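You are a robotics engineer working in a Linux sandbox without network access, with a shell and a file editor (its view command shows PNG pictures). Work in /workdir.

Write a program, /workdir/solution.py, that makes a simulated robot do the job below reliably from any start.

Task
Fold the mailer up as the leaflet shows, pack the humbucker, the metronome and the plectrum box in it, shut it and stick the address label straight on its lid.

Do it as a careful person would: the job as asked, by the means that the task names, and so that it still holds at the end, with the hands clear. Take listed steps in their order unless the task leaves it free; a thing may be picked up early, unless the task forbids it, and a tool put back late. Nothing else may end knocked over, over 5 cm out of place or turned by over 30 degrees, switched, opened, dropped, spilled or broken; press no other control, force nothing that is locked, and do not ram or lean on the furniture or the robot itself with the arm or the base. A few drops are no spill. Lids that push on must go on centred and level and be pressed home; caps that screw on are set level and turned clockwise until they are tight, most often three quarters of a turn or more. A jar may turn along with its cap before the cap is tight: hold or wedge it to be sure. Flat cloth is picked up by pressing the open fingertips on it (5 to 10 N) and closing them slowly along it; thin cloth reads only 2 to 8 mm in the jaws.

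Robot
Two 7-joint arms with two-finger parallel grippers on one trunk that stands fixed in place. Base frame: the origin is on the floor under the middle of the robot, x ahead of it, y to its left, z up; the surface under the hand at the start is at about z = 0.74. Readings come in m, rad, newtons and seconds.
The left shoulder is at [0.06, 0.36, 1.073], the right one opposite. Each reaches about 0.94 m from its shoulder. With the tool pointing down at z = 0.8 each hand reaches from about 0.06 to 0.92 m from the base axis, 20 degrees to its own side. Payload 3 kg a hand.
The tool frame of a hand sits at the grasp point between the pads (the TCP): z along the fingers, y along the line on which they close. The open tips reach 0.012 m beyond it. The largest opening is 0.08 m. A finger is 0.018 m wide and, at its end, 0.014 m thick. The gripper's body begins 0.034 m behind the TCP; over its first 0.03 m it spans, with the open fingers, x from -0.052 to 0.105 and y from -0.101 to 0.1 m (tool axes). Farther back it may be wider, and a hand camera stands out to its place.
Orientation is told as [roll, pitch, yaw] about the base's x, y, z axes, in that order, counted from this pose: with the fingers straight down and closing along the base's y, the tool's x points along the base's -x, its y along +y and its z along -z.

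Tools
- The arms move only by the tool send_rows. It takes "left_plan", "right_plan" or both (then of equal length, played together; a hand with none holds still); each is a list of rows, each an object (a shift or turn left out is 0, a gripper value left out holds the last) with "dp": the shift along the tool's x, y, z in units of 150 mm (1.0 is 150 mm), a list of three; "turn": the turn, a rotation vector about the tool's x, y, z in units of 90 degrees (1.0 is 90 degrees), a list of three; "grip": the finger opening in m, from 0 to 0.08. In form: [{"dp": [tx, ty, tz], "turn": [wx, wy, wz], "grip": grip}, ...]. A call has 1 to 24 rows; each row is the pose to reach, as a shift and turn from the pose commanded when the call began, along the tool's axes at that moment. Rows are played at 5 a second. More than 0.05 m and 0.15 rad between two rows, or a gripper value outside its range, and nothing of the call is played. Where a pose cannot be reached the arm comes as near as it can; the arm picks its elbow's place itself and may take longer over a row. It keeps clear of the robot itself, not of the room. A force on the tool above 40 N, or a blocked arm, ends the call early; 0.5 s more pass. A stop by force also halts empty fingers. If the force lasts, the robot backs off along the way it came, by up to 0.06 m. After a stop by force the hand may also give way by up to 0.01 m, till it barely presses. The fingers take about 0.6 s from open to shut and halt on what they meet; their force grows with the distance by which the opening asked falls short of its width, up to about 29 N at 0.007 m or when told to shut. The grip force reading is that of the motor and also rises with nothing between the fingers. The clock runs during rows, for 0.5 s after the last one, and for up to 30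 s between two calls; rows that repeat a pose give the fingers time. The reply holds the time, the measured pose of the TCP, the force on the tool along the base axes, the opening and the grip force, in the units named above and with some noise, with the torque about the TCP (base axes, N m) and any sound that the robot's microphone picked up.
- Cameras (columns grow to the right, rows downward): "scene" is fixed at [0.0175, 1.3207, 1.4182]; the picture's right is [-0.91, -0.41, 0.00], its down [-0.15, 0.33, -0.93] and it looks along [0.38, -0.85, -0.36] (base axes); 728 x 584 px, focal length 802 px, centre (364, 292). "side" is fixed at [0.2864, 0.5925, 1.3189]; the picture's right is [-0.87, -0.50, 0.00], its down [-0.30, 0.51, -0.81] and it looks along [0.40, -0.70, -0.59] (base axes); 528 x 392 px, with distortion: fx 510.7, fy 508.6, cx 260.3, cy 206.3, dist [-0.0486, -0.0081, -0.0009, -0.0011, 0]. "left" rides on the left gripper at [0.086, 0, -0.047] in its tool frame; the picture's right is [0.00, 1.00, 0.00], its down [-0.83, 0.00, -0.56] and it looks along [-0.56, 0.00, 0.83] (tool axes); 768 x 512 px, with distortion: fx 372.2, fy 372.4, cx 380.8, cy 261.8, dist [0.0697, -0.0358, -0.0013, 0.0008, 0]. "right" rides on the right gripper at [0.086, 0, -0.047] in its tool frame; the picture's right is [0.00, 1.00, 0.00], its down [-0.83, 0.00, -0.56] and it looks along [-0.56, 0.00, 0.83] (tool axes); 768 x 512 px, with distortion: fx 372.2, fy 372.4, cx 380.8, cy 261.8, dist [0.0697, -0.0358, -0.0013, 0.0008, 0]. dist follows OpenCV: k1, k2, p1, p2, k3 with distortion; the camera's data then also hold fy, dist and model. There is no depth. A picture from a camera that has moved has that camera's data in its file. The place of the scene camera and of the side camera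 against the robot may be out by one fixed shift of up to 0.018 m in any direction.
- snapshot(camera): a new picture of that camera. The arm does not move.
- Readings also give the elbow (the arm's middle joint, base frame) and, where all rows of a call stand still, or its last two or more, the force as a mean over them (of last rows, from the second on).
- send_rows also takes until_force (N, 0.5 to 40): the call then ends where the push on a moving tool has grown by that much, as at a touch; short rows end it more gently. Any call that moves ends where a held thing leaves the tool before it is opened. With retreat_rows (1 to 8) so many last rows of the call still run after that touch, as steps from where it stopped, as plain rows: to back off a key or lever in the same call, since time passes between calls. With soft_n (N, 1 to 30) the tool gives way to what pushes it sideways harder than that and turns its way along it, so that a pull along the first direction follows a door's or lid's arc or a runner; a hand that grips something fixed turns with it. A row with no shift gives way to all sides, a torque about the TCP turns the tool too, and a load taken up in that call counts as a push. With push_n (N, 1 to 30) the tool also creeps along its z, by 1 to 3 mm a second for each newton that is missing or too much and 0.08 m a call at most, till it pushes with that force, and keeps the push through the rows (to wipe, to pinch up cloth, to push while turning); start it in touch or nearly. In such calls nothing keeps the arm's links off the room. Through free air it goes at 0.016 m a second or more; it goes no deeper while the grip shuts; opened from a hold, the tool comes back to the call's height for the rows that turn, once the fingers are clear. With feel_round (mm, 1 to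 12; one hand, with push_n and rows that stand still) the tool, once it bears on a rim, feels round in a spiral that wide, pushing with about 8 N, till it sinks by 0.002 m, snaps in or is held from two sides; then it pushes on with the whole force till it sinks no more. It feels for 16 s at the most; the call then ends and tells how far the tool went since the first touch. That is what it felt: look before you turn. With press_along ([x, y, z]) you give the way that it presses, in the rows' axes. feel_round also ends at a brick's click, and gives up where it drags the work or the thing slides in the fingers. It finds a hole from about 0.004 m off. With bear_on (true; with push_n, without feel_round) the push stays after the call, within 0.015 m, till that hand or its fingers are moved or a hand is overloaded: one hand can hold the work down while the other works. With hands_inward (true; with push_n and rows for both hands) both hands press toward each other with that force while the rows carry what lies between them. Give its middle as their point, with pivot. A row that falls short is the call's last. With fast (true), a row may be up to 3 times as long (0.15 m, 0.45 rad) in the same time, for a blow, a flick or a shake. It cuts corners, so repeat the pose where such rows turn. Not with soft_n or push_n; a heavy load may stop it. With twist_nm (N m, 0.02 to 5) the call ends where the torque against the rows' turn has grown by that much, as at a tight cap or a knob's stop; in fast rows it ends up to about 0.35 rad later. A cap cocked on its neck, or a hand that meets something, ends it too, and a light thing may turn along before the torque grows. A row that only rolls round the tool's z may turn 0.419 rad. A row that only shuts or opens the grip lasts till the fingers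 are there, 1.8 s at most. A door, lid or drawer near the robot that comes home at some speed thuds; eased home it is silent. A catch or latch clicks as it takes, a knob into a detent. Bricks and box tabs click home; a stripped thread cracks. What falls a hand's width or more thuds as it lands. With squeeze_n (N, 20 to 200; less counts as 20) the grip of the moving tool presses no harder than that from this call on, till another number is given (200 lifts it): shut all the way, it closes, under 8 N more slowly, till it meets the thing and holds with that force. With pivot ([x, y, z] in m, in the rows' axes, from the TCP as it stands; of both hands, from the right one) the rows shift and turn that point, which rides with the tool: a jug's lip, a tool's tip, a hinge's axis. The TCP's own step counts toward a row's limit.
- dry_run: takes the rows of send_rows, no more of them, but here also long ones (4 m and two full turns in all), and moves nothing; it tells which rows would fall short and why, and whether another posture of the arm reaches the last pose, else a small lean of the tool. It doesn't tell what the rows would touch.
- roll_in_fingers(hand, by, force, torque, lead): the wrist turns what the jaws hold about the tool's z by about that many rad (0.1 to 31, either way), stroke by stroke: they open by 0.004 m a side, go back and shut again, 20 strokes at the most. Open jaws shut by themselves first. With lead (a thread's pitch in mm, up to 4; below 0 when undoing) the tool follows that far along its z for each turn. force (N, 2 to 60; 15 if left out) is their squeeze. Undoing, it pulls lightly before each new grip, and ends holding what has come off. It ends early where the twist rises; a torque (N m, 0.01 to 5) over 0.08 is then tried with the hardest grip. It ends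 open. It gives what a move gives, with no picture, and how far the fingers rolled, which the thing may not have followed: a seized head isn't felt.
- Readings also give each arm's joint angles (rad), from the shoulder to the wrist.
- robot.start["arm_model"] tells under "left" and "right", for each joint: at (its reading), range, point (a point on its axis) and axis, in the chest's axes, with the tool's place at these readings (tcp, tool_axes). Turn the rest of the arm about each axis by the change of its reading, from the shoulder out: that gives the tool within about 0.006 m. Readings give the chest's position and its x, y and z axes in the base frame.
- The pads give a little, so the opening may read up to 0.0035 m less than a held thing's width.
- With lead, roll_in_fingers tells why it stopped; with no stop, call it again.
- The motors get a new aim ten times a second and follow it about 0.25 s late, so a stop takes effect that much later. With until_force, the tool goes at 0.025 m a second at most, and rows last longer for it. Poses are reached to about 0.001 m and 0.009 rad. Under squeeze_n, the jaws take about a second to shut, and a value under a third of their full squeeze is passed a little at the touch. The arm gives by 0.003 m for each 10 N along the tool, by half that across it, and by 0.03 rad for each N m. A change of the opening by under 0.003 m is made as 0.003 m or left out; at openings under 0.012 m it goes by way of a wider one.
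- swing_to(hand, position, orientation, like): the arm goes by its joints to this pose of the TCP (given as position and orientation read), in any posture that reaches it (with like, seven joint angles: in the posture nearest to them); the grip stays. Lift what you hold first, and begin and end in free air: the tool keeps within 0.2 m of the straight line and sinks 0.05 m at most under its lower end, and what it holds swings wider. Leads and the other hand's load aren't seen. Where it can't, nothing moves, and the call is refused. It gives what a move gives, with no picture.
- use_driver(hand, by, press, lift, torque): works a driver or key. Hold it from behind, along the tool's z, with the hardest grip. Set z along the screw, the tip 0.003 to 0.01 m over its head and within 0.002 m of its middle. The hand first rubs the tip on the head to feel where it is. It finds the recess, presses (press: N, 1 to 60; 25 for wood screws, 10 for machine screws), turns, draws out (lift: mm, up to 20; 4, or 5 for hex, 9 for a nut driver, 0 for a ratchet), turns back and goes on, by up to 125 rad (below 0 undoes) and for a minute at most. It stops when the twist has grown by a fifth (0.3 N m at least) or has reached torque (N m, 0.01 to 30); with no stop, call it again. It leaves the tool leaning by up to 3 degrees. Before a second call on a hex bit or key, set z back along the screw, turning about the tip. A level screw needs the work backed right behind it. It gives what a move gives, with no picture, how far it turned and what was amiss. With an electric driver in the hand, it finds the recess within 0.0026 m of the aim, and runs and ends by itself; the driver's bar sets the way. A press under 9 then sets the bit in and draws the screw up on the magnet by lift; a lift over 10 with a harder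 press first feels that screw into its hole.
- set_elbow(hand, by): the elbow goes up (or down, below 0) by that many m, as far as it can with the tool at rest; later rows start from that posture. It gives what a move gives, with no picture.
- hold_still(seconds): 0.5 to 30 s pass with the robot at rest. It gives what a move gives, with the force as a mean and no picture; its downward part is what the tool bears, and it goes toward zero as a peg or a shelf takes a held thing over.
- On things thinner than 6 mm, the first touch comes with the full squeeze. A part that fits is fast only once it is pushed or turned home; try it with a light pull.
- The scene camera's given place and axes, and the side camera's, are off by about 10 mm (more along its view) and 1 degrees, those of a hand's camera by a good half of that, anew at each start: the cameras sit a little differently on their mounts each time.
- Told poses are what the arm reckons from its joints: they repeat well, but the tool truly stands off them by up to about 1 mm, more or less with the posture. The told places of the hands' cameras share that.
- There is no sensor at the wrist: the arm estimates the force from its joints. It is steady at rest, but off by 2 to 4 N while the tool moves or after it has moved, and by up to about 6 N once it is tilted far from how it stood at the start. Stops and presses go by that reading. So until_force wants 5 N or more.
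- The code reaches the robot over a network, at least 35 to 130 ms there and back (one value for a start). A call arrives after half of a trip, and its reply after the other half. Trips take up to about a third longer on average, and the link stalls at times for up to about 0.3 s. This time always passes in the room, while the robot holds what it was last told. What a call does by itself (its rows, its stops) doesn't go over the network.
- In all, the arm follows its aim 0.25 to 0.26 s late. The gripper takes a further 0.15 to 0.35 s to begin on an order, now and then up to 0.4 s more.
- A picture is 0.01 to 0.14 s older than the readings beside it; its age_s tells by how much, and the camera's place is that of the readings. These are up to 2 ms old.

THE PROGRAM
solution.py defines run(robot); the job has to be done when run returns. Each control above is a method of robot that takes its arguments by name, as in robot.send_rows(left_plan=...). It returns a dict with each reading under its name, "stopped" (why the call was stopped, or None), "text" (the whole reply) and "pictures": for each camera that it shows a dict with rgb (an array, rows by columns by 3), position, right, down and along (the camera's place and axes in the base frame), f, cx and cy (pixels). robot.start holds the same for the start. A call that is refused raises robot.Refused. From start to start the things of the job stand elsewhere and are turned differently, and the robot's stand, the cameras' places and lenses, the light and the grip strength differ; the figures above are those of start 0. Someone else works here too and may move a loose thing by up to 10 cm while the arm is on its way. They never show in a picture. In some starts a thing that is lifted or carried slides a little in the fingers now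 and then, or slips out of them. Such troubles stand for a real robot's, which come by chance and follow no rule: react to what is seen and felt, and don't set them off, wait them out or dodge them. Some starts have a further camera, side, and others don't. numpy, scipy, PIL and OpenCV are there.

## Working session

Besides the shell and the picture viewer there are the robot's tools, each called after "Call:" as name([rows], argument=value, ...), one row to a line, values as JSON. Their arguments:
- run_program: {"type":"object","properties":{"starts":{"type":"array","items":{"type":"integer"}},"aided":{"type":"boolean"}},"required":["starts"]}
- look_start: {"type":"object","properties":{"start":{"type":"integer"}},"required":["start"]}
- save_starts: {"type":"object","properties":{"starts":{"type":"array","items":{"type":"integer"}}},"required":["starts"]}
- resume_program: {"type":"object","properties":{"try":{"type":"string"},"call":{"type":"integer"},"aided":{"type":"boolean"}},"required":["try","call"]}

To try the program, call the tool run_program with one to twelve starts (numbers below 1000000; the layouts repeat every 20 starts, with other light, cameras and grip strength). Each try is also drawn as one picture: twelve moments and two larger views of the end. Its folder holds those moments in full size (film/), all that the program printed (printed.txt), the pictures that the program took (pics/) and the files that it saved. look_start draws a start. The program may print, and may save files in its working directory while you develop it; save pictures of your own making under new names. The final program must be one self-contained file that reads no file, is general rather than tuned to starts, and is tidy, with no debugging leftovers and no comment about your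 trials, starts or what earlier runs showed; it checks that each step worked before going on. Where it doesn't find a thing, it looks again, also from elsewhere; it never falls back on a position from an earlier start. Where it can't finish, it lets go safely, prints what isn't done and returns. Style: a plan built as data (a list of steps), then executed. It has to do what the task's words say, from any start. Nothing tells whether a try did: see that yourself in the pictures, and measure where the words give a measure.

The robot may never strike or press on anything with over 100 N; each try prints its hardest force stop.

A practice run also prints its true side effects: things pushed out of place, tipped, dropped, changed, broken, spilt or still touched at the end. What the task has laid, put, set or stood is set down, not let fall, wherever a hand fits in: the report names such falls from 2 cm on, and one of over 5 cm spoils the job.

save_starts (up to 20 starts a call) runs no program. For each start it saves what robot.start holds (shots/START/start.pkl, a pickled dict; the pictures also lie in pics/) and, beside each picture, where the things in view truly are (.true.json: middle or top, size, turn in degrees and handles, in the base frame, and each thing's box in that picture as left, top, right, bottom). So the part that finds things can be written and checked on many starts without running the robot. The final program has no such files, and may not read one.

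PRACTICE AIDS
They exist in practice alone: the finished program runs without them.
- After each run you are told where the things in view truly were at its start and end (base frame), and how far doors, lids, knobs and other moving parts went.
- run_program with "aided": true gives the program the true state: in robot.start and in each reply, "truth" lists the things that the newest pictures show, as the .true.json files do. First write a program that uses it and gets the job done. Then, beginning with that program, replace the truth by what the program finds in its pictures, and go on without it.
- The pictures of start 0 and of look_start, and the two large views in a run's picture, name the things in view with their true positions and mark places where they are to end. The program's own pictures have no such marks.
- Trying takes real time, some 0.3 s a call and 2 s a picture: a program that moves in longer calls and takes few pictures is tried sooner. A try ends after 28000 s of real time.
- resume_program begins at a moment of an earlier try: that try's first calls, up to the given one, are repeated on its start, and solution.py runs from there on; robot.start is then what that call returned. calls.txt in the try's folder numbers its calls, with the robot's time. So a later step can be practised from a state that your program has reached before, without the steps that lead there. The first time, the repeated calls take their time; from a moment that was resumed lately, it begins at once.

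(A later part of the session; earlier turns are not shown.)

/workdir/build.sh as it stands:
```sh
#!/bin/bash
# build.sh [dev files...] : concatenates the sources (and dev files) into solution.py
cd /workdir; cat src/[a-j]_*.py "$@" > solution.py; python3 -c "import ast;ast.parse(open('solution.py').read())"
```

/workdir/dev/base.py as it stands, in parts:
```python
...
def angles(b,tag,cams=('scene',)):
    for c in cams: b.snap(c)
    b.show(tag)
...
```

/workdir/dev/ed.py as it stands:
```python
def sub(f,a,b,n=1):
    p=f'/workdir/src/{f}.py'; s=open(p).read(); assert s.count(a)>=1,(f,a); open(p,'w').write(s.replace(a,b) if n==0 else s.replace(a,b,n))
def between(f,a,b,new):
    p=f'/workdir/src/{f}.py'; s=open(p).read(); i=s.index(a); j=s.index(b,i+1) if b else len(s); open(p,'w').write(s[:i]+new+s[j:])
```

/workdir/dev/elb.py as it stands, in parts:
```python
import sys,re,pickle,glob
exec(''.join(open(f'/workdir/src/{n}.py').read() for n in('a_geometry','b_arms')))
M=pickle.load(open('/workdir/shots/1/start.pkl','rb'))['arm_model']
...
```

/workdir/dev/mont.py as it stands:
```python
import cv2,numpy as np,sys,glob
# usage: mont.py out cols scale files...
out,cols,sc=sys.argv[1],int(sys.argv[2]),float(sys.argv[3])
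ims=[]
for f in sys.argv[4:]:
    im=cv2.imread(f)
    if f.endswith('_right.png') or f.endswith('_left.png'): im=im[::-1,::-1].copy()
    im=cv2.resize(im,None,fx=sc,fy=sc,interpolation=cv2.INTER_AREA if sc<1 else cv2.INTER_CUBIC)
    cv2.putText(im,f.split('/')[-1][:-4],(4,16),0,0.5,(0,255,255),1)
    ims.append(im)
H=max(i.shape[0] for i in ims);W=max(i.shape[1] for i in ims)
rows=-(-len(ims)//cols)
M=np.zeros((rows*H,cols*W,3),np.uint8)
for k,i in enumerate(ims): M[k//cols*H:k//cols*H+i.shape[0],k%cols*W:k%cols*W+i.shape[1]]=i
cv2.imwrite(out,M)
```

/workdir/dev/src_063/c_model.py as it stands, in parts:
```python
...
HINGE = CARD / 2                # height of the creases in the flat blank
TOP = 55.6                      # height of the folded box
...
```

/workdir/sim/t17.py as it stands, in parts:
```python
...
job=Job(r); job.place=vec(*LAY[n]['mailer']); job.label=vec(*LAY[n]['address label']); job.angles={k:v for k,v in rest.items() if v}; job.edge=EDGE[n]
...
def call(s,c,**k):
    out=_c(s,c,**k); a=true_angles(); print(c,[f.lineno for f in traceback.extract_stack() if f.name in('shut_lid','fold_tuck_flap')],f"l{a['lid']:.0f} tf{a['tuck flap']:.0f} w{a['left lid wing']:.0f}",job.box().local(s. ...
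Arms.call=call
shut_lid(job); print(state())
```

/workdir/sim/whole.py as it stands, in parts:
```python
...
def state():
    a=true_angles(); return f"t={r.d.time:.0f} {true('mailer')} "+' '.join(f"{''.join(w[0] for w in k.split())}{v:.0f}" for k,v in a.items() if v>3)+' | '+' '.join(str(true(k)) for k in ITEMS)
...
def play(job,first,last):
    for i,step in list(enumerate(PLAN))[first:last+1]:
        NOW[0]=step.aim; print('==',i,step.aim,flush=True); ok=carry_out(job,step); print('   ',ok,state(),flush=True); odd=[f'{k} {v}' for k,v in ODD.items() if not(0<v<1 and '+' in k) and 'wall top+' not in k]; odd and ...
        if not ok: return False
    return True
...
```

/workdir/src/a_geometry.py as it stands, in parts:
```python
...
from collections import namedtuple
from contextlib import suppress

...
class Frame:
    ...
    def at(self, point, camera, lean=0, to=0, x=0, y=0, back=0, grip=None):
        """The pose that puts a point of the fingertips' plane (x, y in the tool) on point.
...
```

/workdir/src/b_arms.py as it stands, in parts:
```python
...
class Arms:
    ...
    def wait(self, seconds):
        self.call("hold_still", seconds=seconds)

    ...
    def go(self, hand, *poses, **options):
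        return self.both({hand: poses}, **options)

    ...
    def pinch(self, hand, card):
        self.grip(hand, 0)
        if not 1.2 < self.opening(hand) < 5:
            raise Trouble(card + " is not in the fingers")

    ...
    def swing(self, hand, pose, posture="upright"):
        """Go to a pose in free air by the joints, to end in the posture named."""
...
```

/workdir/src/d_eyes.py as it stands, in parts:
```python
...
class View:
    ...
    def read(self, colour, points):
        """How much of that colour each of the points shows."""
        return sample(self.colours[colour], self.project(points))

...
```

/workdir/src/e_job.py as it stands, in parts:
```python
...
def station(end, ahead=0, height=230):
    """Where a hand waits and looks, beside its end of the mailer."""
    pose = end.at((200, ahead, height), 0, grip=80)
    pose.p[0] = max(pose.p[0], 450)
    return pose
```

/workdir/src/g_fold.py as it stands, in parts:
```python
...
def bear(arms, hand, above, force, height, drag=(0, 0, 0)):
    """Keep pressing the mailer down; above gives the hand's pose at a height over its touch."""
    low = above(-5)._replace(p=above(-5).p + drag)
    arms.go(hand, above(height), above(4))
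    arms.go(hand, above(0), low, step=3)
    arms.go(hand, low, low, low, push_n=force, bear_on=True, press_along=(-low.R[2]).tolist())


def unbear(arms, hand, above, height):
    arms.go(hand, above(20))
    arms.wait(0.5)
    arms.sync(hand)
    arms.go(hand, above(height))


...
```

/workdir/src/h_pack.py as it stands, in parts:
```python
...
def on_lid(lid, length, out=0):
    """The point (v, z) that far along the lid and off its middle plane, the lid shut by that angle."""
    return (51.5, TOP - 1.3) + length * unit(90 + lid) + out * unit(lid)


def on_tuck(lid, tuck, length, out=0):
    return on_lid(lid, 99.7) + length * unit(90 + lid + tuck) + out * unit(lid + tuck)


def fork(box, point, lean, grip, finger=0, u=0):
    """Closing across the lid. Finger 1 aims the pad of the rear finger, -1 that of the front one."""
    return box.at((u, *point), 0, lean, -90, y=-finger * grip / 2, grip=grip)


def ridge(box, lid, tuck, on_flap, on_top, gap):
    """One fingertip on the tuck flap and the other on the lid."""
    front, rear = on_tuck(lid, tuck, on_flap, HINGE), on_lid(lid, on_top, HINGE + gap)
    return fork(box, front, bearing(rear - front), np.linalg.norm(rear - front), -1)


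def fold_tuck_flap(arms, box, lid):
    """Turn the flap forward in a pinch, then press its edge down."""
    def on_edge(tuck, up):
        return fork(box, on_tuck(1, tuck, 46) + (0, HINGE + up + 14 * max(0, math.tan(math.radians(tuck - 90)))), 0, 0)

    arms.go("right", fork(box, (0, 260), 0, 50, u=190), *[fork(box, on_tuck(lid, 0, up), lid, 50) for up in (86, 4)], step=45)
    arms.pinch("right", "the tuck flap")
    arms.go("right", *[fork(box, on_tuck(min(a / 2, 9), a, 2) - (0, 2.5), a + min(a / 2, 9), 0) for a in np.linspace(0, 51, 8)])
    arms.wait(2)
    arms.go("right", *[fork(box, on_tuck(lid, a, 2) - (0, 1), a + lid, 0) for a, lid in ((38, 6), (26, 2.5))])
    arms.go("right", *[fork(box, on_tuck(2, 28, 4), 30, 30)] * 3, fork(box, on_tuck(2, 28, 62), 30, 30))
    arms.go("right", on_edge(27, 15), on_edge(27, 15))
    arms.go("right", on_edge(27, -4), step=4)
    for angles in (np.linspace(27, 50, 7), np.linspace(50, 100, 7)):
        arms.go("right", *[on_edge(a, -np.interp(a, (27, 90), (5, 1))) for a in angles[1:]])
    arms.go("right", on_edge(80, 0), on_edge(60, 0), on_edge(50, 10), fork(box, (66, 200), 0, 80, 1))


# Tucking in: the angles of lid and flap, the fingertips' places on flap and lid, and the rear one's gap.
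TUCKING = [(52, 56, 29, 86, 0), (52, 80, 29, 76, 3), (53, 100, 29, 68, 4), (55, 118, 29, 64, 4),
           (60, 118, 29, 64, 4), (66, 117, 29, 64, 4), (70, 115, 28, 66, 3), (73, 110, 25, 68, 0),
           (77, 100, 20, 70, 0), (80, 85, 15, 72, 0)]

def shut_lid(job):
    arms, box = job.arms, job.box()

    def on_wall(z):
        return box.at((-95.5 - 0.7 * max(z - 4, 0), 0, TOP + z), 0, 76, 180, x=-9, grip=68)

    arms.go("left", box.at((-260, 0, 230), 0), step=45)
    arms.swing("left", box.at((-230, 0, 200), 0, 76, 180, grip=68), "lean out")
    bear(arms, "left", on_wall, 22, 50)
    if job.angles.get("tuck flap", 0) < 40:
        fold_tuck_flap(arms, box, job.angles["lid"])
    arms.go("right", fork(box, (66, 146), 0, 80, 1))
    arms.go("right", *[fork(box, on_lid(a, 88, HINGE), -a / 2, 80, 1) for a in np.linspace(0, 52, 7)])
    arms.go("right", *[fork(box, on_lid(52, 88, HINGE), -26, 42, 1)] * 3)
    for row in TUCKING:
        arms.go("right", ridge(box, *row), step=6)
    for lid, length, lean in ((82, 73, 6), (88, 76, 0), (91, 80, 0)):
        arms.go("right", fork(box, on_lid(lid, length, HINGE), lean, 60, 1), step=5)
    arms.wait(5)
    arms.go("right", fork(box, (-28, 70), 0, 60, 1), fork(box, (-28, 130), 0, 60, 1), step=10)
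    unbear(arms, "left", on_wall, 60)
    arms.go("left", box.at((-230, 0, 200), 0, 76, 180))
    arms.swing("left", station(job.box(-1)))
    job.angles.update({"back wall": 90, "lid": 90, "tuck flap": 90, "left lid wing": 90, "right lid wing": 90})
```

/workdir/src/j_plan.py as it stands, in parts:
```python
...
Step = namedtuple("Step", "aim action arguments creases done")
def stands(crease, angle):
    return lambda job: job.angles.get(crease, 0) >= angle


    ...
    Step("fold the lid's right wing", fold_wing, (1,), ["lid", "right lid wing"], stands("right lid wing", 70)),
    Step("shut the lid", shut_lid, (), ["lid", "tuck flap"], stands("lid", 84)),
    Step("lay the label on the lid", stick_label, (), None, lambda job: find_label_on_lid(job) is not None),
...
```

```bash
cd /workdir; python3 - <<'E'
exec(open('dev/ed.py').read())
s=open('src/h_pack.py').read()
i=s.index('def fold_tuck_flap'); j=s.index('# Tucking in:')
k=s.index('def shut_lid')
s=s[:i]+'''@contextmanager
def held_down(job):
    """Meanwhile the left hand presses the box down by its left wall."""
    arms, box = job.arms, job.box()

    def on_wall(z):
        return box.at((-95.5 - 0.7 * max(z - 4, 0), 0, TOP + z), 0, 76, 180, x=-9, grip=68)

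    arms.go("left", box.at((-260, 0, 230), 0), step=45)
    arms.swing("left", box.at((-230, 0, 200), 0, 76, 180, grip=68), "lean out")
    bear(arms, "left", on_wall, 22, 50)
    yield arms, box
    unbear(arms, "left", on_wall, 60)
    arms.go("left", box.at((-230, 0, 200), 0, 76, 180))
    arms.swing("left", station(job.box(-1)))


def crease_tuck_flap(job):
    """Pinch the flap and turn it forward, as far as the hand can lean."""
    def pinching(lid, tuck, down):
        return fork(box, on_tuck(lid, tuck, 2) - (0, down), lid + tuck, 0)

    lid, tuck = job.angles["lid"], job.angles.get("tuck flap", 0)
    with held_down(job) as (arms, box):
        arms.go("right", fork(box, (0, 260), 0, 50, u=190),
                *[fork(box, on_tuck(lid, tuck, up), lid + tuck, 50) for up in (86, 4)], step=45)
        arms.pinch("right", "the tuck flap")
        arms.go("right", *[pinching(min(a / 2, 9), a, 2.5) for a in np.linspace(tuck, 51, 8)])
        arms.wait(2)
        arms.go("right", pinching(6, 38, 1), pinching(2.5, 26, 1))
        arms.go("right", *[fork(box, on_tuck(2, 28, 4), 30, 30)] * 3, fork(box, on_tuck(2, 28, 62), 30, 30),
                fork(box, (0, 250), 0, 30))
    job.angles.update({"lid": 6, "tuck flap": 26})


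def fold_tuck_flap(job):
    """Press the creased flap's edge down with the shut fingertips."""
    def on_edge(lid, tuck, up):
        return fork(box, on_tuck(lid, tuck, 46) + (0, HINGE + up + 14 * max(0, math.tan(math.radians(tuck - 90)))), 0, 0)

    lid, tuck = job.angles["lid"], job.angles["tuck flap"]
    with held_down(job) as (arms, box):
        arms.go("right", fork(box, (0, 250), 0, 0, u=190), on_edge(lid, tuck, 45), on_edge(lid, tuck, 10))
        arms.go("right", on_edge(lid, tuck, -4), step=4)
        arms.go("right", *[on_edge(*angles, -4) for angles in np.linspace((lid, tuck), (1, 50), 7)[1:]])
        arms.go("right", *[on_edge(1, a, np.interp(a, (50, 90), (-4, -1))) for a in np.linspace(50, 100, 7)[1:]])
        arms.go("right", on_edge(1, 80, 0), on_edge(1, 60, 0), on_edge(1, 50, 10), fork(box, (20, 240), 0, 0))
    job.angles.update({"lid": 6, "tuck flap": 56})


'''+s[j:k]+'''def shut_lid(job):
    """Push the lid half shut, squeeze the flap under it, lead that in behind the front wall and press the lid home."""
    with held_down(job) as (arms, box):
        arms.go("right", fork(box, (66, 230), 0, 80, 1, u=150), fork(box, (66, 220), 0, 80, 1), fork(box, (66, 146), 0, 80, 1))
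        arms.go("right", *[fork(box, on_lid(a, 88, HINGE), -a / 2, 80, 1) for a in np.linspace(0, 52, 7)])
        arms.go("right", *[fork(box, on_lid(52, 88, HINGE), -26, 42, 1)] * 3)
        for row in TUCKING:
            arms.go("right", ridge(box, *row), step=6)
        for lid, length, lean in ((82, 73, 6), (88, 76, 0), (91, 80, 0)):
            arms.go("right", fork(box, on_lid(lid, length, HINGE), lean, 60, 1), step=5)
        arms.wait(5)
        arms.go("right", fork(box, (-28, 70), 0, 60, 1), fork(box, (-28, 130), 0, 60, 1), fork(box, (0, 210), 0, 60), step=10)
    job.angles.update({"back wall": 90, "lid": 90, "tuck flap": 90, "left lid wing": 90, "right lid wing": 90})

'''
open('src/h_pack.py','w').write(s)
sub('a_geometry','from contextlib import suppress','from contextlib import contextmanager, suppress')
sub('j_plan','''    Step("shut the lid",''','''    Step("crease the tuck flap", crease_tuck_flap, (), ["lid", "tuck flap"], stands("tuck flap", 16)),
    Step("fold the tuck flap", fold_tuck_flap, (), ["lid", "tuck flap"], stands("tuck flap", 42)),
    Step("shut the lid",''')
s=open('sim/t17.py').read()
s=s.replace("('shut_lid','fold_tuck_flap')","('shut_lid','fold_tuck_flap','crease_tuck_flap')").replace("shut_lid(job); print(state())","play(job,13,15)").replace("print(c,[f","c=='send_rows' and len(sys.argv)>3 and print(c,[f")
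open('sim/t17.py','w').write(s)
E
(timeout 500 python3 sim/t17.py 15 7 v > /tmp/a.txt 2>&1 &  timeout 500 python3 sim/t17.py 1 14 > /tmp/b.txt 2>&1; wait); grep -v '{}$' /tmp/a.txt | cut -c1-220; cut -c1-300 /tmp/b.txt
```

```text
== 13 crease the tuck flap
send_rows [1430] l7 tf-0 w83 [ -0.1  37.  169. ] [ 0.1  0.5 -0.5] 2.4  {'right:tip1+tuck flap': 7.4, 'right:tip-1+tuck flap': 7.4}
send_rows [1431] l14 tf48 w83 [ -0.1  22.6 159.6] [-2.4 -1.   8.7] 2.3  {'right:tip1+tuck flap': 10.1, 'right:tip-1+tuck flap': 11.1}
send_rows [1433] l7 tf24 w83 [  0.   40.2 166.3] [-0.2 -0.4  3. ] 2.4  {'right:tip1+tuck flap': 10.3, 'right:tip-1+tuck flap': 9.9}
send_rows [1434] l7 tf24 w83 [ -0.1  -0.5 262.5] [0. 0. 0.] 30.0  {'right:tip1+tuck flap': 0.0, 'right:body+tuck flap': 0.2}
    True t=37 [510.2  60.  -90. ] fw90 bw91 l7 tf24 lfe90 lbe90 low90 lwt90 liw90 llw83 rfe90 rbe90 row90 rwt90 riw90 rlw83 | [513.2  60.    0. ] [513.2 118.    0. ] [513.2   3.    0. ]
== 14 fold the tuck flap
send_rows [1447] l9 tf31 w83 [ -0.1  14.6 202.5] [-0.6  0.1  2.9] -1.2  {'right:tip1+tuck flap': 1.5}
send_rows [1448] l9 tf48 w83 [ -0.2  12.9 194.6] [-2.1  0.1  6.9] -1.2  {'right:tip1+tuck flap': 3.4}
send_rows [1449] l9 tf94 w83 [ -0.1   3.4 162.2] [-2.5  0.1  6.9] -1.3  {'right:tip1+tuck flap': 3.5, 'right:tip-1+tuck flap': 3.8}
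send_rows [1450] l7 tf46 w83 [ -0.1  19.8 253.2] [0. 0. 0.] -1.2  {'right:tip-1+tuck flap': 3.7, 'right:tip1+tuck flap': 1.9}
    True t=65 [510.2  60.  -90. ] fw90 bw91 l7 tf46 lfe90 lbe90 low90 lwt90 liw90 llw83 rfe90 rbe90 row90 rwt90 riw90 rlw83 | [513.2  60.1   0. ] [513.2 118.    0. ] [513.3   3.1   0. ]
== 15 shut the lid
send_rows [1464] l51 tf46 w88 [ -0.2 -48.  138.3] [1.2 0.4 2.3] 80.0  {'lid+right:tip-1': 2.7}
send_rows [1465] l51 tf46 w88 [ -0.2 -30.3 130.1] [1.7 0.4 1.7] 42.1  {'lid+right:tip-1': 1.8}
send_rows [1467] l51 tf57 w88 [ -0.1 -35.7 120.7] [0.2 0.1 1.9] 39.6  {'lid+right:tip-1': 1.6, 'right:tip1+tuck flap': 1.5}
send_rows [1467] l50 tf79 w88 [ -0.1 -30.9 113.7] [-3.5  0.   3.4] 44.8  {'right:tip1+tuck flap': 4.7}
send_rows [1467] l57 tf88 w88 [ -0.1 -25.7 107.1] [-4.7 -0.6  3.9] 44.699999999999996  {'right:tip1+tuck flap': 5.9}
send_rows [1467] l60 tf102 w88 [  0.1 -22.8 102. ] [-6.4 -0.   4.5] 39.9  {'right:tip1+tuck flap': 7.2, 'lid+right:tip-1': 1.7}
send_rows [1467] l65 tf101 w88 [  0.2 -26.7  95.3] [-6.2 -0.2  3.9] 39.9  {'right:tip1+tuck flap': 7.2}
send_rows [1467] l70 tf99 w88 [  0.2 -30.6  86.9] [-6.2 -0.3  3.2] 40.300000000000004  {'right:tip1+tuck flap': 7.1}
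send_rows [1467] l74 tf98 w88 [  0.2 -33.6  81.6] [-4.6 -0.6  2.7] 39.0  {'right:tip1+tuck flap': 6.9, 'lid+right:tip-1': 1.0}
send_rows [1467] l75 tf96 w88 [  0.2 -36.2  79.1] [-3.9 -0.8  4.8] 37.3  {'lid+right:tip-1': 9.6, 'right:tip1+tuck flap': 7.4}
send_rows [1467] l76 tf96 w88 [  0.2 -37.9  76.9] [ 0.  -0.7  5.7] 35.2  {'lid+right:tip-1': 9.4, 'right:tip1+tuck flap': 7.3}
send_rows [1467] l78 tf96 w88 [  0.1 -38.7  75.9] [ 2.4 -0.3  4.7] 34.9  {'lid+right:tip-1': 5.9}
send_rows [1469] l80 tf95 w88 [  0.  -51.   75.9] [4.4 0.1 4. ] 60.6  {'lid+right:tip-1': 5.6}
send_rows [1469] l86 tf92 w87 [ -0.1 -53.7  71.5] [3.3 0.3 3.7] 60.400000000000006  {'lid+right:tip-1': 4.6}
send_rows [1469] l89 tf89 w87 [  0.  -58.2  67.2] [2.6 0.2 3.3] 60.3  {'lid+right:tip-1': 3.5}
send_rows [1471] l89 tf89 w87 [ -0.1  -0.1 222.4] [0. 0. 0.] 60.0  {'lid+right:tip-1': 1.0}
    True t=103 [511.4  59.9 -89.4] fw86 bw91 l89 tf90 lfe89 lbe90 low90 lwt90 liw90 llw88 rfe90 rbe90 row90 rwt90 riw90 rlw88 | [514.4  60.1   0.6] [513.8 117.9   0.6] [515.    3.2   0.6]
== 13 crease the tuck flap
    True t=37 [520.8  59.8 -90. ] fw90 bw91 l14 tf23 lfe90 lbe90 low90 lwt90 liw90 llw83 rfe90 rbe90 row90 rwt90 riw90 rlw83 | [523.8  59.8   0. ] [523.8 117.8   0. ] [523.8   2.9   0. ]
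== 14 fold the tuck flap
    True t=65 [520.9  59.8 -89.9] fw90 bw91 l14 tf46 lfe90 lbe90 low90 lwt90 liw90 llw83 rfe90 rbe90 row90 rwt90 riw90 rlw83 | [523.9  59.9   0.1] [523.9 117.8   0.1] [524.   3.   0.]
== 15 shut the lid
    True t=104 [522.1  59.7 -89.4] fw86 bw91 l89 tf89 lfe89 lbe90 low90 lwt90 liw90 llw88 rfe90 rbe90 row90 rwt90 riw90 rlw88 | [525.1  59.9   0.6] [524.5 117.8   0.6] [525.8   3.1   0.6]
```

```bash
cd /workdir; sed -i 's/stands("tuck flap", 42)/stands("tuck flap", 38)/' src/j_plan.py; ./build.sh src/x_dev.py; python3 -c "import ast;ast.parse(open('solution.py').read())"
```

```text
(no output)
```

Call:
resume_program(try="063_start1", call=289, aided=true)

```text
start 1: the program ran to its end; ended at 914 s after 268 calls; force stops 3, the hardest at 46 N; side effects: none; picture: runs/065_start1/film.png
truly, at the start (base frame, m): mailer middle [0.521, -0.018, 0.741], turned -91.0 degrees; humbucker middle [0.586, 0.333, 0.75], turned 125.0 degrees; mailer inside top [0.525, -0.018, 0.743], turned -91.0 degrees; metronome middle [0.635, 0.217, 0.749], turned 26.0 degrees; plectrum box middle [0.737, 0.342, 0.749], turned 141.0 degrees; address label middle [0.647, -0.33, 0.816], turned -109.0 degrees; power lead middle [0.575, 0.472, 0.742]; power plug middle [0.687, 0.451, 0.745], turned 90.0 degrees; power plug middle [0.687, 0.493, 0.745], turned 90.0 degrees; patch lead middle [0.573, 0.558, 0.743]; patch plug middle [0.694, 0.537, 0.746], turned 90.0 degrees; mailer right back ear middle [0.594, -0.137, 0.741], turned to 0.0 degrees (shut 90.0, open 0.0); mailer right wall top middle [0.517, -0.172, 0.741], turned to 0.0 degrees (shut 90.0, open 0.0); mailer right inner wall middle [0.516, -0.201, 0.741], turned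 to 0.0 degrees (shut 90.0, open 0.0); mailer right lid wing middle [0.673, -0.128, 0.741], turned to 0.0 degrees (shut 90.0, open 0.0); patch plug middle [0.694, 0.579, 0.746], turned 90.0 degrees
truly, at the end (base frame, m): mailer middle [0.476, 0.067, 0.741], turned -108.0 degrees; humbucker middle [0.474, 0.067, 0.753], turned 161.0 degrees; mailer inside top [0.48, 0.066, 0.743], turned -108.0 degrees; metronome middle [0.502, 0.124, 0.752], turned -23.0 degrees; plectrum box middle [0.458, 0.01, 0.752], turned 162.0 degrees; address label middle [0.647, -0.33, 0.816], turned -109.0 degrees; mailer left lid wing middle [0.515, 0.148, 0.832], turned to 83.7 degrees (shut 90.0, open 0.0); mailer right lid wing middle [0.458, -0.021, 0.832], turned to 81.8 degrees (shut 90.0, open 0.0); mailer left wall top middle [0.506, 0.158, 0.794], turned to 94.8 degrees (shut 90.0, open 0.0); mailer tuck flap middle [0.462, 0.072, 0.877], turned to 82.4 degrees (shut 90.0, open 0.0); mailer right wall top middle [0.446, -0.023, 0.794], turned to 94.8 degrees (shut 90.0, open 0.0); mailer left outer wall middle [0.507, 0.161, 0.768], turned to 89.5 degrees (shut 90.0, open 0.0); mailer left inner wall middle [0.505, 0.154, 0.768], turned to 84.4 degrees (shut 90.0, open 0.0); mailer lid middle [0.503, 0.058, 0.839], turned to 24.9 degrees (shut 90.0, open 0.0); mailer right outer wall middle [0.445, -0.026, 0.768], turned to 89.5 degrees (shut 90.0, open 0.0); mailer right inner wall middle [0.447, -0.019, 0.768], turned to 84.4 degrees (shut 90.0, open 0.0)
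truly, parts that move: mailer right back ear turns from 90 (shut) to 0 (open) degrees: 0 at the start, 0 to 89.5 on the way, 89.4 at the end; mailer right wall top turns from 90 (shut) to 0 (open) degrees: 0 at the start, 0 to 96.5 on the way, 94.8 at the end; mailer right inner wall turns from 90 (shut) to 0 (open) degrees: 0 at the start, 0 to 89.5 on the way, 84.4 at the end; mailer right lid wing turns from 90 (shut) to 0 (open) degrees: 0 at the start, -1.3 to 139.5 on the way, 81.8 at the end; mailer tuck flap turns from 90 (shut) to 0 (open) degrees: 0.7 at the start, -3.7 to 144.2 on the way, 82.4 at the end; mailer lid turns from 90 (shut) to 0 (open) degrees: 5.5 at the start, -4.5 to 45.3 on the way, 24.9 at the end; mailer front wall turns from 90 (shut) to 0 (open) degrees: 89.6 at the start, 89.6 to 89.8 on the way, 89.8 at the end; mailer left lid wing turns from 90 (shut) to 0 (open) degrees: -1.3 at the start, -1.3 to 143.2 on the way, 83.7 at the end
```

```bash
cd /workdir; cut -c1-240 runs/065_start1/printed.txt
```

```text
resuming ('063_start1', 10) 0.10000000000002274
== 10 pack the humbucker (call 290, t 498)
   mailer [524.2  57.9 -89.8] err [ 0.2 -1.1  0.2] bw88/89 fw93/90 l8/5 lfe90/89 lbe90/89 low90/90 lwt90/87 liw90/92 rfe90/89 rbe90/89 row90/90 rwt90/90 riw90/90 | 
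   humb [524.7  58.1   0. ] true [523.  58. 180.] metr [531.8  99.2   0.1] true [531. 121.  -4.] plec [526.   16.2  -0. ] true [ 526.    0. -180.] addr [ 657.7 -298.3 -108.6] true [ 647. -330. -109.]
== 11 fold the lid's left wing (call 325, t 542)
   mailer [528.1  58.6 -89.8] err [ 0.1 -0.4  0.2] bw89/89 fw94/90 l1/1 lfe90/89 lbe90/89 low90/90 lwt90/87 liw90/92 rfe90/89 rbe90/89 row90/90 rwt90/90 riw90/90 llw85/84 | 
== 12 fold the lid's right wing (call 353, t 589)
   mailer [532.2  58.6 -89.3] err [ 0.2 -0.4 -0.3] bw89/89 fw94/90 l1/0 lfe90/89 lbe90/89 low90/90 lwt90/87 liw90/92 rfe90/89 rbe90/89 row90/90 rwt90/90 riw90/90 llw85/84 rlw84/82 | 
== 13 crease the tuck flap (call 381, t 636)
   mailer [532.3  58.8 -89.6] err [ 0.3 -0.2  0.4] bw89/90 fw94/90 l4/2 lfe90/89 lbe90/89 low90/90 lwt90/95 liw90/85 rfe90/89 rbe90/89 row90/90 rwt90/90 riw90/90 llw85/84 rlw85/82 tf26/26 | 
== 14 fold the tuck flap (call 407, t 681)
   mailer [532.3  58.8 -89.6] err [ 0.3 -0.2  0.4] bw88/89 fw94/90 l2/0 lfe90/89 lbe90/89 low90/90 lwt90/95 liw90/85 rfe90/89 rbe90/89 row90/90 rwt90/90 riw90/90 llw85/84 rlw85/82 tf56/50 | 
== 15 shut the lid (call 432, t 720)
   [452] shut_lid: stopped in row 1 (right hand): the force on the tool passed its limit at 46 N (the readings are from after the stop); the commanded pose is now the measured one
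Trouble while trying to shut the lid: stopped in row 1 (right hand): the force on the tool passed its limit at 46 N (the readings are from after the stop); the commanded pose is now the measured one
   share 0.32
   share 0.79
   share 0.82
   [493] shut_lid: stopped in row 1 (right hand): the force on the tool passed its limit at 41 N (the readings are from after the stop); the commanded pose is now the measured one
Trouble while trying to shut the lid: stopped in row 1 (right hand): the force on the tool passed its limit at 41 N (the readings are from after the stop); the commanded pose is now the measured one
   share 0.85
   [535] shut_lid: stopped in row 1 (right hand): the force on the tool passed its limit at 45 N (the readings are from after the stop); the commanded pose is now the measured one
Trouble while trying to shut the lid: stopped in row 1 (right hand): the force on the tool passed its limit at 45 N (the readings are from after the stop); the commanded pose is now the measured one
   mailer [ 476.3   66.9 -108.5] err [ 0.3 -0.1 -0.5] bw92/91 fw94/90 l24/25 lfe90/89 lbe90/90 low90/90 lwt90/95 liw90/84 rfe90/89 rbe90/89 row90/90 rwt90/95 riw90/84 llw85/84 rlw85/82 tf83/82 | 
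Not done: shut the lid, lay the label on the lid, press the label on straight
                                                                                                                                                                                                                                                
```

View /workdir/runs/065_start1/film.png

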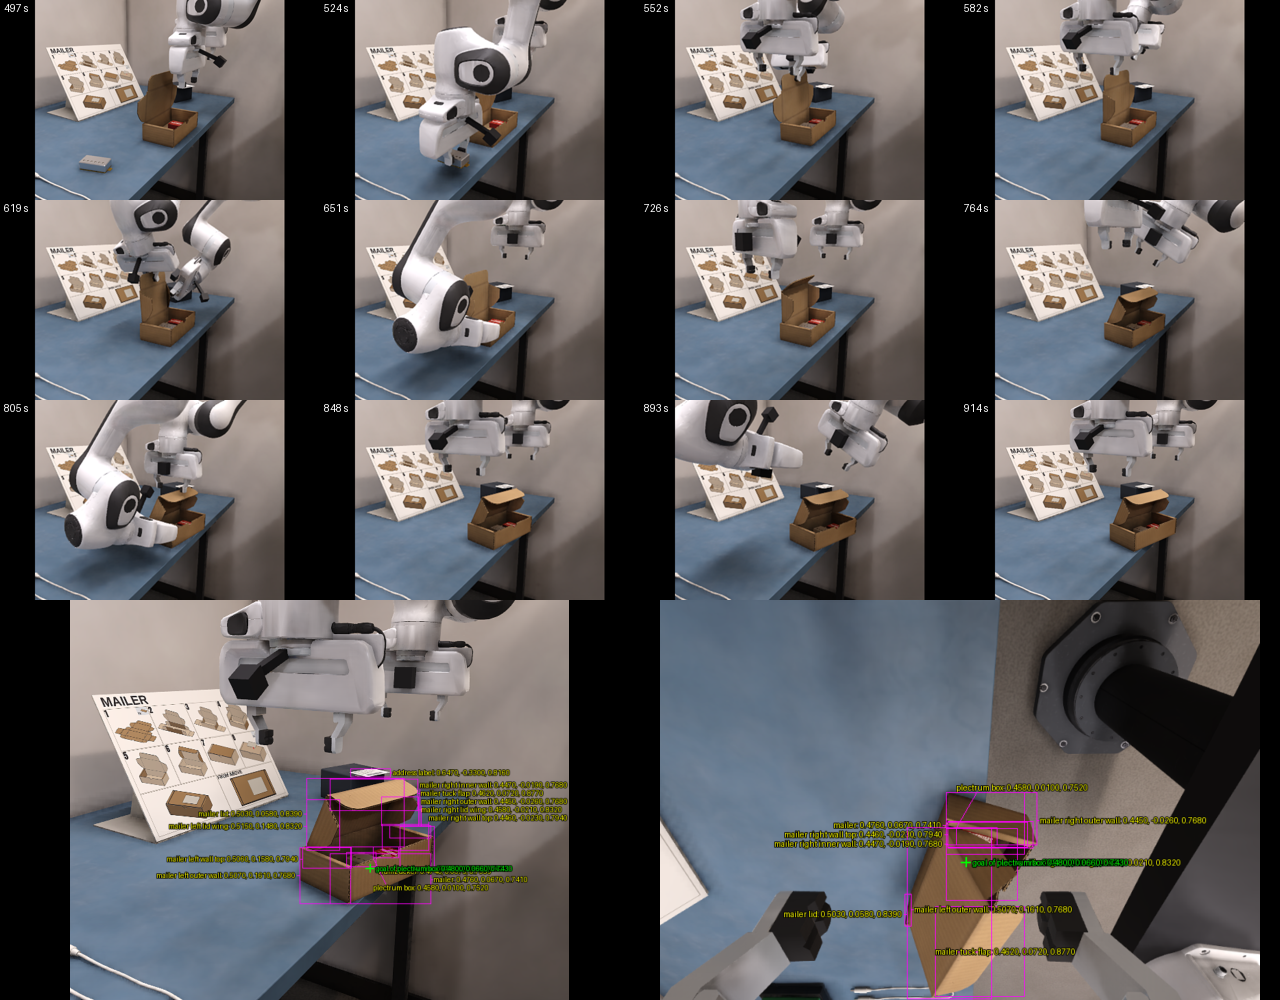

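```bash
cd /workdir; grep -n "^43[3-9] \|^4[45][0-9] " runs/065_start1/trace.txt | sed -E 's/ q\[[^]]*\]//g' | cut -c1-200; ls runs/065_start1/film; sed -n 166,215p dev/steps.py
```

```text
143:433 send_rows shut_lid/__enter__/held_down t=725.7 L p[530.5 312.6 982.2] F[-0.5 -1.1 -0.2] w79.8 R p[ 532.5 -141.5  981.9] F[-0.9 -0.7  0.7] w79.8 
144:434 send_rows shut_lid/__enter__/held_down t=726.8 L p[530.1 318.6 982.4] F[-0.1 -0.2  0.4] w79.8 R p[ 532.4 -141.5  981.9] F[-0.9 -0.9  0.7] w79.8 
145:435 swing_to shut_lid/__enter__/held_down/swing t=729.5 L p[530.3 300.6 942.6] F[-1.9 -0.6 -2.4] w79.8 R p[ 532.4 -141.4  982. ] F[-0.7 -0.5  0.3] w79.8 
146:436 hold_still shut_lid/__enter__/held_down/swing/wait t=730.5 L p[530.5 300.6 942.6] F[-2.2 -0.4 -2.1] w79.8 R p[ 532.4 -141.5  981.9] F[-0.6 -0.5  0.1] w79.8 
147:437 send_rows shut_lid/__enter__/held_down/swing t=731.7 L p[530.4 300.7 942.6] F[-2.9 -0.1 -1.7] w67.6 R p[ 532.4 -141.5  981.9] F[-0.8 -0.4  0. ] w79.8 
148:438 send_rows shut_lid/__enter__/held_down/bear t=733.7 L p[532.1 163.1 812. ] F[-1.8  3.1 -0.4] w67.6 R p[ 532.3 -141.4  982. ] F[-0.6  0.4  1.9] w79.8 
149:439 send_rows shut_lid/__enter__/held_down/bear t=735.0 L p[532.8 162.6 806.7] F[-2.5  3.8 12.3] w67.6 R p[ 532.2 -141.6  982. ] F[-0.6  0.1  1.7] w79.8 
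150:440 send_rows shut_lid/__enter__/held_down/bear t=736.1 L p[533.9 161.9 806.4] F[-2.   3.  21.9] w67.6 R p[ 532.1 -141.6  982.1] F[-0.7  0.1  1.8] w79.8 
151:441 send_rows shut_lid t=738.9 L p[534.  161.7 806.3] F[-2.4  3.  22.6] w67.8 R p[558.2  58.3 897. ] F[ 0.5 -0.5  0.1] w79.8 
152:442 send_rows shut_lid t=740.8 L p[533.4 160.5 806.2] F[-3.3  0.4 21.5] w68.0 R p[494.7  57.1 892.9] F[13.7 -3.6 25.1] w80.0 
153:443 send_rows shut_lid t=742.0 L p[533.1 160.8 805.4] F[-2.4  0.7 19.5] w68.0 R p[501.5  57.7 869.8] F[0.1 0.  3. ] w42.0 
154:444 send_rows shut_lid t=743.3 L p[533.1 160.8 805.2] F[-2.   0.9 22.4] w68.0 R p[496.3  58.3 860.9] F[-1.9 -0.4  5. ] w39.3 
155:445 send_rows shut_lid t=744.7 L p[533.2 160.8 805.2] F[-2.4  1.  22.8] w68.0 R p[500.8  58.5 853.5] F[-3.2  0.9  5.3] w44.5 
156:446 send_rows shut_lid t=745.7 L p[533.3 160.8 805.2] F[-2.7  1.4 23.3] w68.3 R p[506.8  58.  846. ] F[-2.3  0.3  2.8] w44.5 
157:447 send_rows shut_lid t=746.6 L p[533.2 160.8 805.2] F[-2.3  1.1 23.2] w68.0 R p[510.8  57.9 841. ] F[-3.5 -0.5  3.1] w38.6 
158:448 send_rows shut_lid t=747.5 L p[533.2 160.8 805.2] F[-2.   1.  22.9] w68.0 R p[508.3  58.  836.3] F[1.6 0.1 6. ] w39.5 
159:449 send_rows shut_lid t=749.0 L p[533.2 160.8 805.3] F[-2.6  1.  22.8] w68.0 R p[506.5  57.9 832.2] F[ 3.5 -2.1 17.1] w42.4 
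160:450 send_rows shut_lid t=749.9 L p[533.1 160.8 805.1] F[-2.6  1.5 23.3] w68.0 R p[506.8  57.9 831.9] F[11.6 -0.6 28.4] w39.9 
161:451 send_rows shut_lid t=751.3 L p[533.1 160.8 805.2] F[-2.8  0.8 22.8] w68.3 R p[506.   58.1 831.9] F[14.8 -1.8 33.1] w40.5 
162:452 send_rows shut_lid t=752.2 L p[533.4 161.2 805.8] F[-3.3  1.6  3.2] w68.3 R p[507.9  58.1 836.2] F[ 0.9 -2.7  7.8] w33.0 stopped in row 1 (right hand): the force on the tool passed its limit a
163:453 send_rows back_off t=753.5 L p[533.1 161.2 807.5] F[-1.3  0.5  0.2] w80.0 R p[506.6  58.4 834.6] F[-1.3 -2.7  5.4] w35.9 
164:454 send_rows back_off t=757.4 L p[531.8 219.5 999.1] F[-0.4  1.9  1.1] w80.0 R p[506.4  58.5 834.3] F[-0.7 -1.3  5.3] w35.7 
165:455 send_rows back_off t=758.6 L p[531.9 219.2 999.1] F[-0.6  1.8  1.4] w80.0 R p[506.2  58.3 836.2] F[-1.4 -1.7  3. ] w56.1 
166:456 send_rows back_off t=761.6 L p[531.9 219.3 999. ] F[-0.8  2.1  0.7] w80.0 R p[477.7  57.7 998.1] F[-0.4  0.   1.4] w55.6 
167:457 swing_to back_off/swing t=764.3 L p[ 479.6  240.4 1042.2] F[0.5 1.1 0.5] w80.0 R p[477.9  57.4 998.2] F[-0.3  0.6  0.8] w55.6 
168:458 hold_still back_off/swing/wait t=765.3 L p[ 479.6  240.3 1042.2] F[0.4 1.1 0.7] w80.0 R p[477.9  57.4 998.2] F[-0.2  0.2  0.7] w55.6 
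169:459 send_rows back_off/swing t=766.0 L p[ 480.8  239.7 1042.2] F[0.7 1.4 0.9] w80.0 R p[477.7  57.5 998.3] F[-0.3  0.4  0.7] w55.6 
00_497s.png
01_524s.png
02_552s.png
03_582s.png
04_619s.png
05_651s.png
06_726s.png
07_764s.png
08_805s.png
09_848s.png
10_893s.png
11_914s.png
def lid_point(lam,r,out=0):
    """point r along the lid from its hinge and out above its mid plane, the lid closed by lam"""
    e=cs(90+lam); return V(51.5,54.3)+r*e+out*V(e[1],-e[0])
def wall_hold(S): return lambda z: S.at((-95.5-max(z-4,0)*.7,0,55.6+z),0,76,180,x=-9,g=68)
def fork(S,vz,lean,g,finger=0,u=0,back=0):
    """closing across the lid's edge; finger +1 aims the pad of the finger behind, -1 of the one in front"""
    return S.at((u,*vz),0,lean,-90,y=-finger*g/2,g=g,back=back)
def on_tuck(T,s,out=0,lam=4): return lid_point(lam,99.7)+s*cs(90+T+lam)+out*cs(T+lam)
def fold_tuck(b,S,draw=None):
    H=S.hand; on=on_tuck
    b.move(**{H:[fork(S,(0,260),0,50,u=190),fork(S,(42,240),0,50),fork(S,(45,158),0,50)]},step=0.045); b.move(**{H:[fork(S,(51,158),0,0)]*5}); b.show('tuck pinched'); b.where(H)
    b.move(**{H:[fork(S,on(T,2,0,min(T/2,9))-(0,2.5),T+min(T/2,9),0) for T in np.linspace(0,51,8)]}); b.wait(2); b.show('tuck turned'); draw and draw('t65'); b.where(H)
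    b.move(**{H:[fork(S,on(T,2,0,l)-(0,1),T+l,0) for T,l in((38,6),(26,2.5))]}); b.move(**{H:[fork(S,on(28,4,0,2),30,30)]*3+[fork(S,on(28,62,0,2),30,30)]}); b.show('tuck free'); b.where(H)
def ridge(S,lam,T,s,r,gap=0):
    """one fingertip s along the tuck flap, the other r along the lid"""
    A=on_tuck(T,s,1.4,lam); B=lid_point(lam,r,1.4+gap); d=B-A
    return fork(S,A,math.degrees(math.atan2(d[1],d[0])),np.hypot(*d),-1)
def hold_box(b,S):
    H=S.other; b.move(**{H:[S.at((-260,0,230),0)]},step=0.045); b.swing(H,*S.at((-230,0,200),0,76,180,g=68),fam='C'); bear(b,H,wall_hold(S),22,50); b.show('held'); b.where(H)
def shut(b,S,draw=None,top=100,over=118):
    H=S.hand
    def tips(T,up=0): return fork(S,on_tuck(T,46,0,1)+(0,1.4+up+14*max(0,math.tan(d2r(T-90)))),0,0)
    b.move(**{H:[tips(27,15)]*2}); draw and draw('t above'); b.move(**{H:[tips(27,-4)]},step=0.004); b.show('on edge')
    for a0,a1 in((27,50),(50,top)):
        b.move(**{H:[tips(T,-np.interp(T,(27,90),(5,1))) for T in np.linspace(a0,a1,7)[1:]]}); b.show(f'tuck {a1}'); draw and draw(f't{a1}')
    b.move(**{H:[tips(80),tips(60),tips(50,10),fork(S,(66,200),0,80,1),fork(S,(66,146),0,80,1)]}); b.show('tuck half')
    insert(b,S,draw,over)
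def insert(b,S,draw=None,over=118):
    H=S.hand
    b.move(**{H:[fork(S,lid_point(a,88,1.4),-a/2,80,1) for a in np.linspace(0,52,7)]}); b.show('lid 50'); draw and draw('l50'); b.where(H)
    b.move(**{H:[fork(S,lid_point(52,88,1.4),-26,42,1)]*3})
    for lam,T,s,r,gap in((52,56,29,86,0),(52,80,29,76,3),(53,100,29,68,4),(55,over,29,64,4),(60,over,29,64,4),(66,over-1,29,64,4),(70,over-3,28,66,3),(73,over-8,25,68,0),(77,100,20,70,0),(80,85,15,72,0)):
        b.move(**{H:[ridge(S,lam,T,s,r,gap)]},step=0.006); b.show(f'lid {lam} {T}'); draw and draw(f'l{lam}')
    b.where(H)
    for lam,r in((82,73),(88,76),(91,80)):
        b.move(**{H:[fork(S,lid_point(lam,r,1.4),np.interp(lam,(80,88),(8,0)),60,1)]},step=0.005); b.show(f'lid {lam}')
    draw and draw('shut'); b.wait(5); b.show('held shut'); b.move(**{H:[fork(S,(-28,70),0,60,1),fork(S,(-28,130),0,60,1)]},step=0.01); b.wait(3); b.show('let go')
```

```bash
cd /workdir; grep -l "lid 50" runs/0*/printed.txt; for f in $(grep -l "lid 50" runs/0*/printed.txt); do echo $f; grep -E "^ *(tuck half|lid 50|lid 52 56|lid 66|let go)" -A1 $f | cut -c1-260 | head -12; done
```

```text
runs/049_start1/printed.txt
runs/050_start1/printed.txt
runs/049_start1/printed.txt
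runs/050_start1/printed.txt
```

```bash
cd /workdir; python3 dev/mont.py v/a.png 2 0.9 runs/065_start1/film/06_726s.png runs/065_start1/film/07_764s.png; ls runs/065_start1/pics/*.png | head -30
```

```text
runs/065_start1/pics/333_left.png
runs/065_start1/pics/346_left.png
runs/065_start1/pics/363_left.png
runs/065_start1/pics/369_left.png
runs/065_start1/pics/370_right.png
runs/065_start1/pics/399_left.png
runs/065_start1/pics/400_right.png
runs/065_start1/pics/428_left.png
runs/065_start1/pics/429_right.png
runs/065_start1/pics/455_left.png
runs/065_start1/pics/456_right.png
runs/065_start1/pics/481_left.png
runs/065_start1/pics/482_right.png
runs/065_start1/pics/525_left.png
runs/065_start1/pics/526_right.png
runs/065_start1/pics/568_left.png
runs/065_start1/pics/569_right.png
runs/065_start1/pics/611_left.png
runs/065_start1/pics/612_right.png
```

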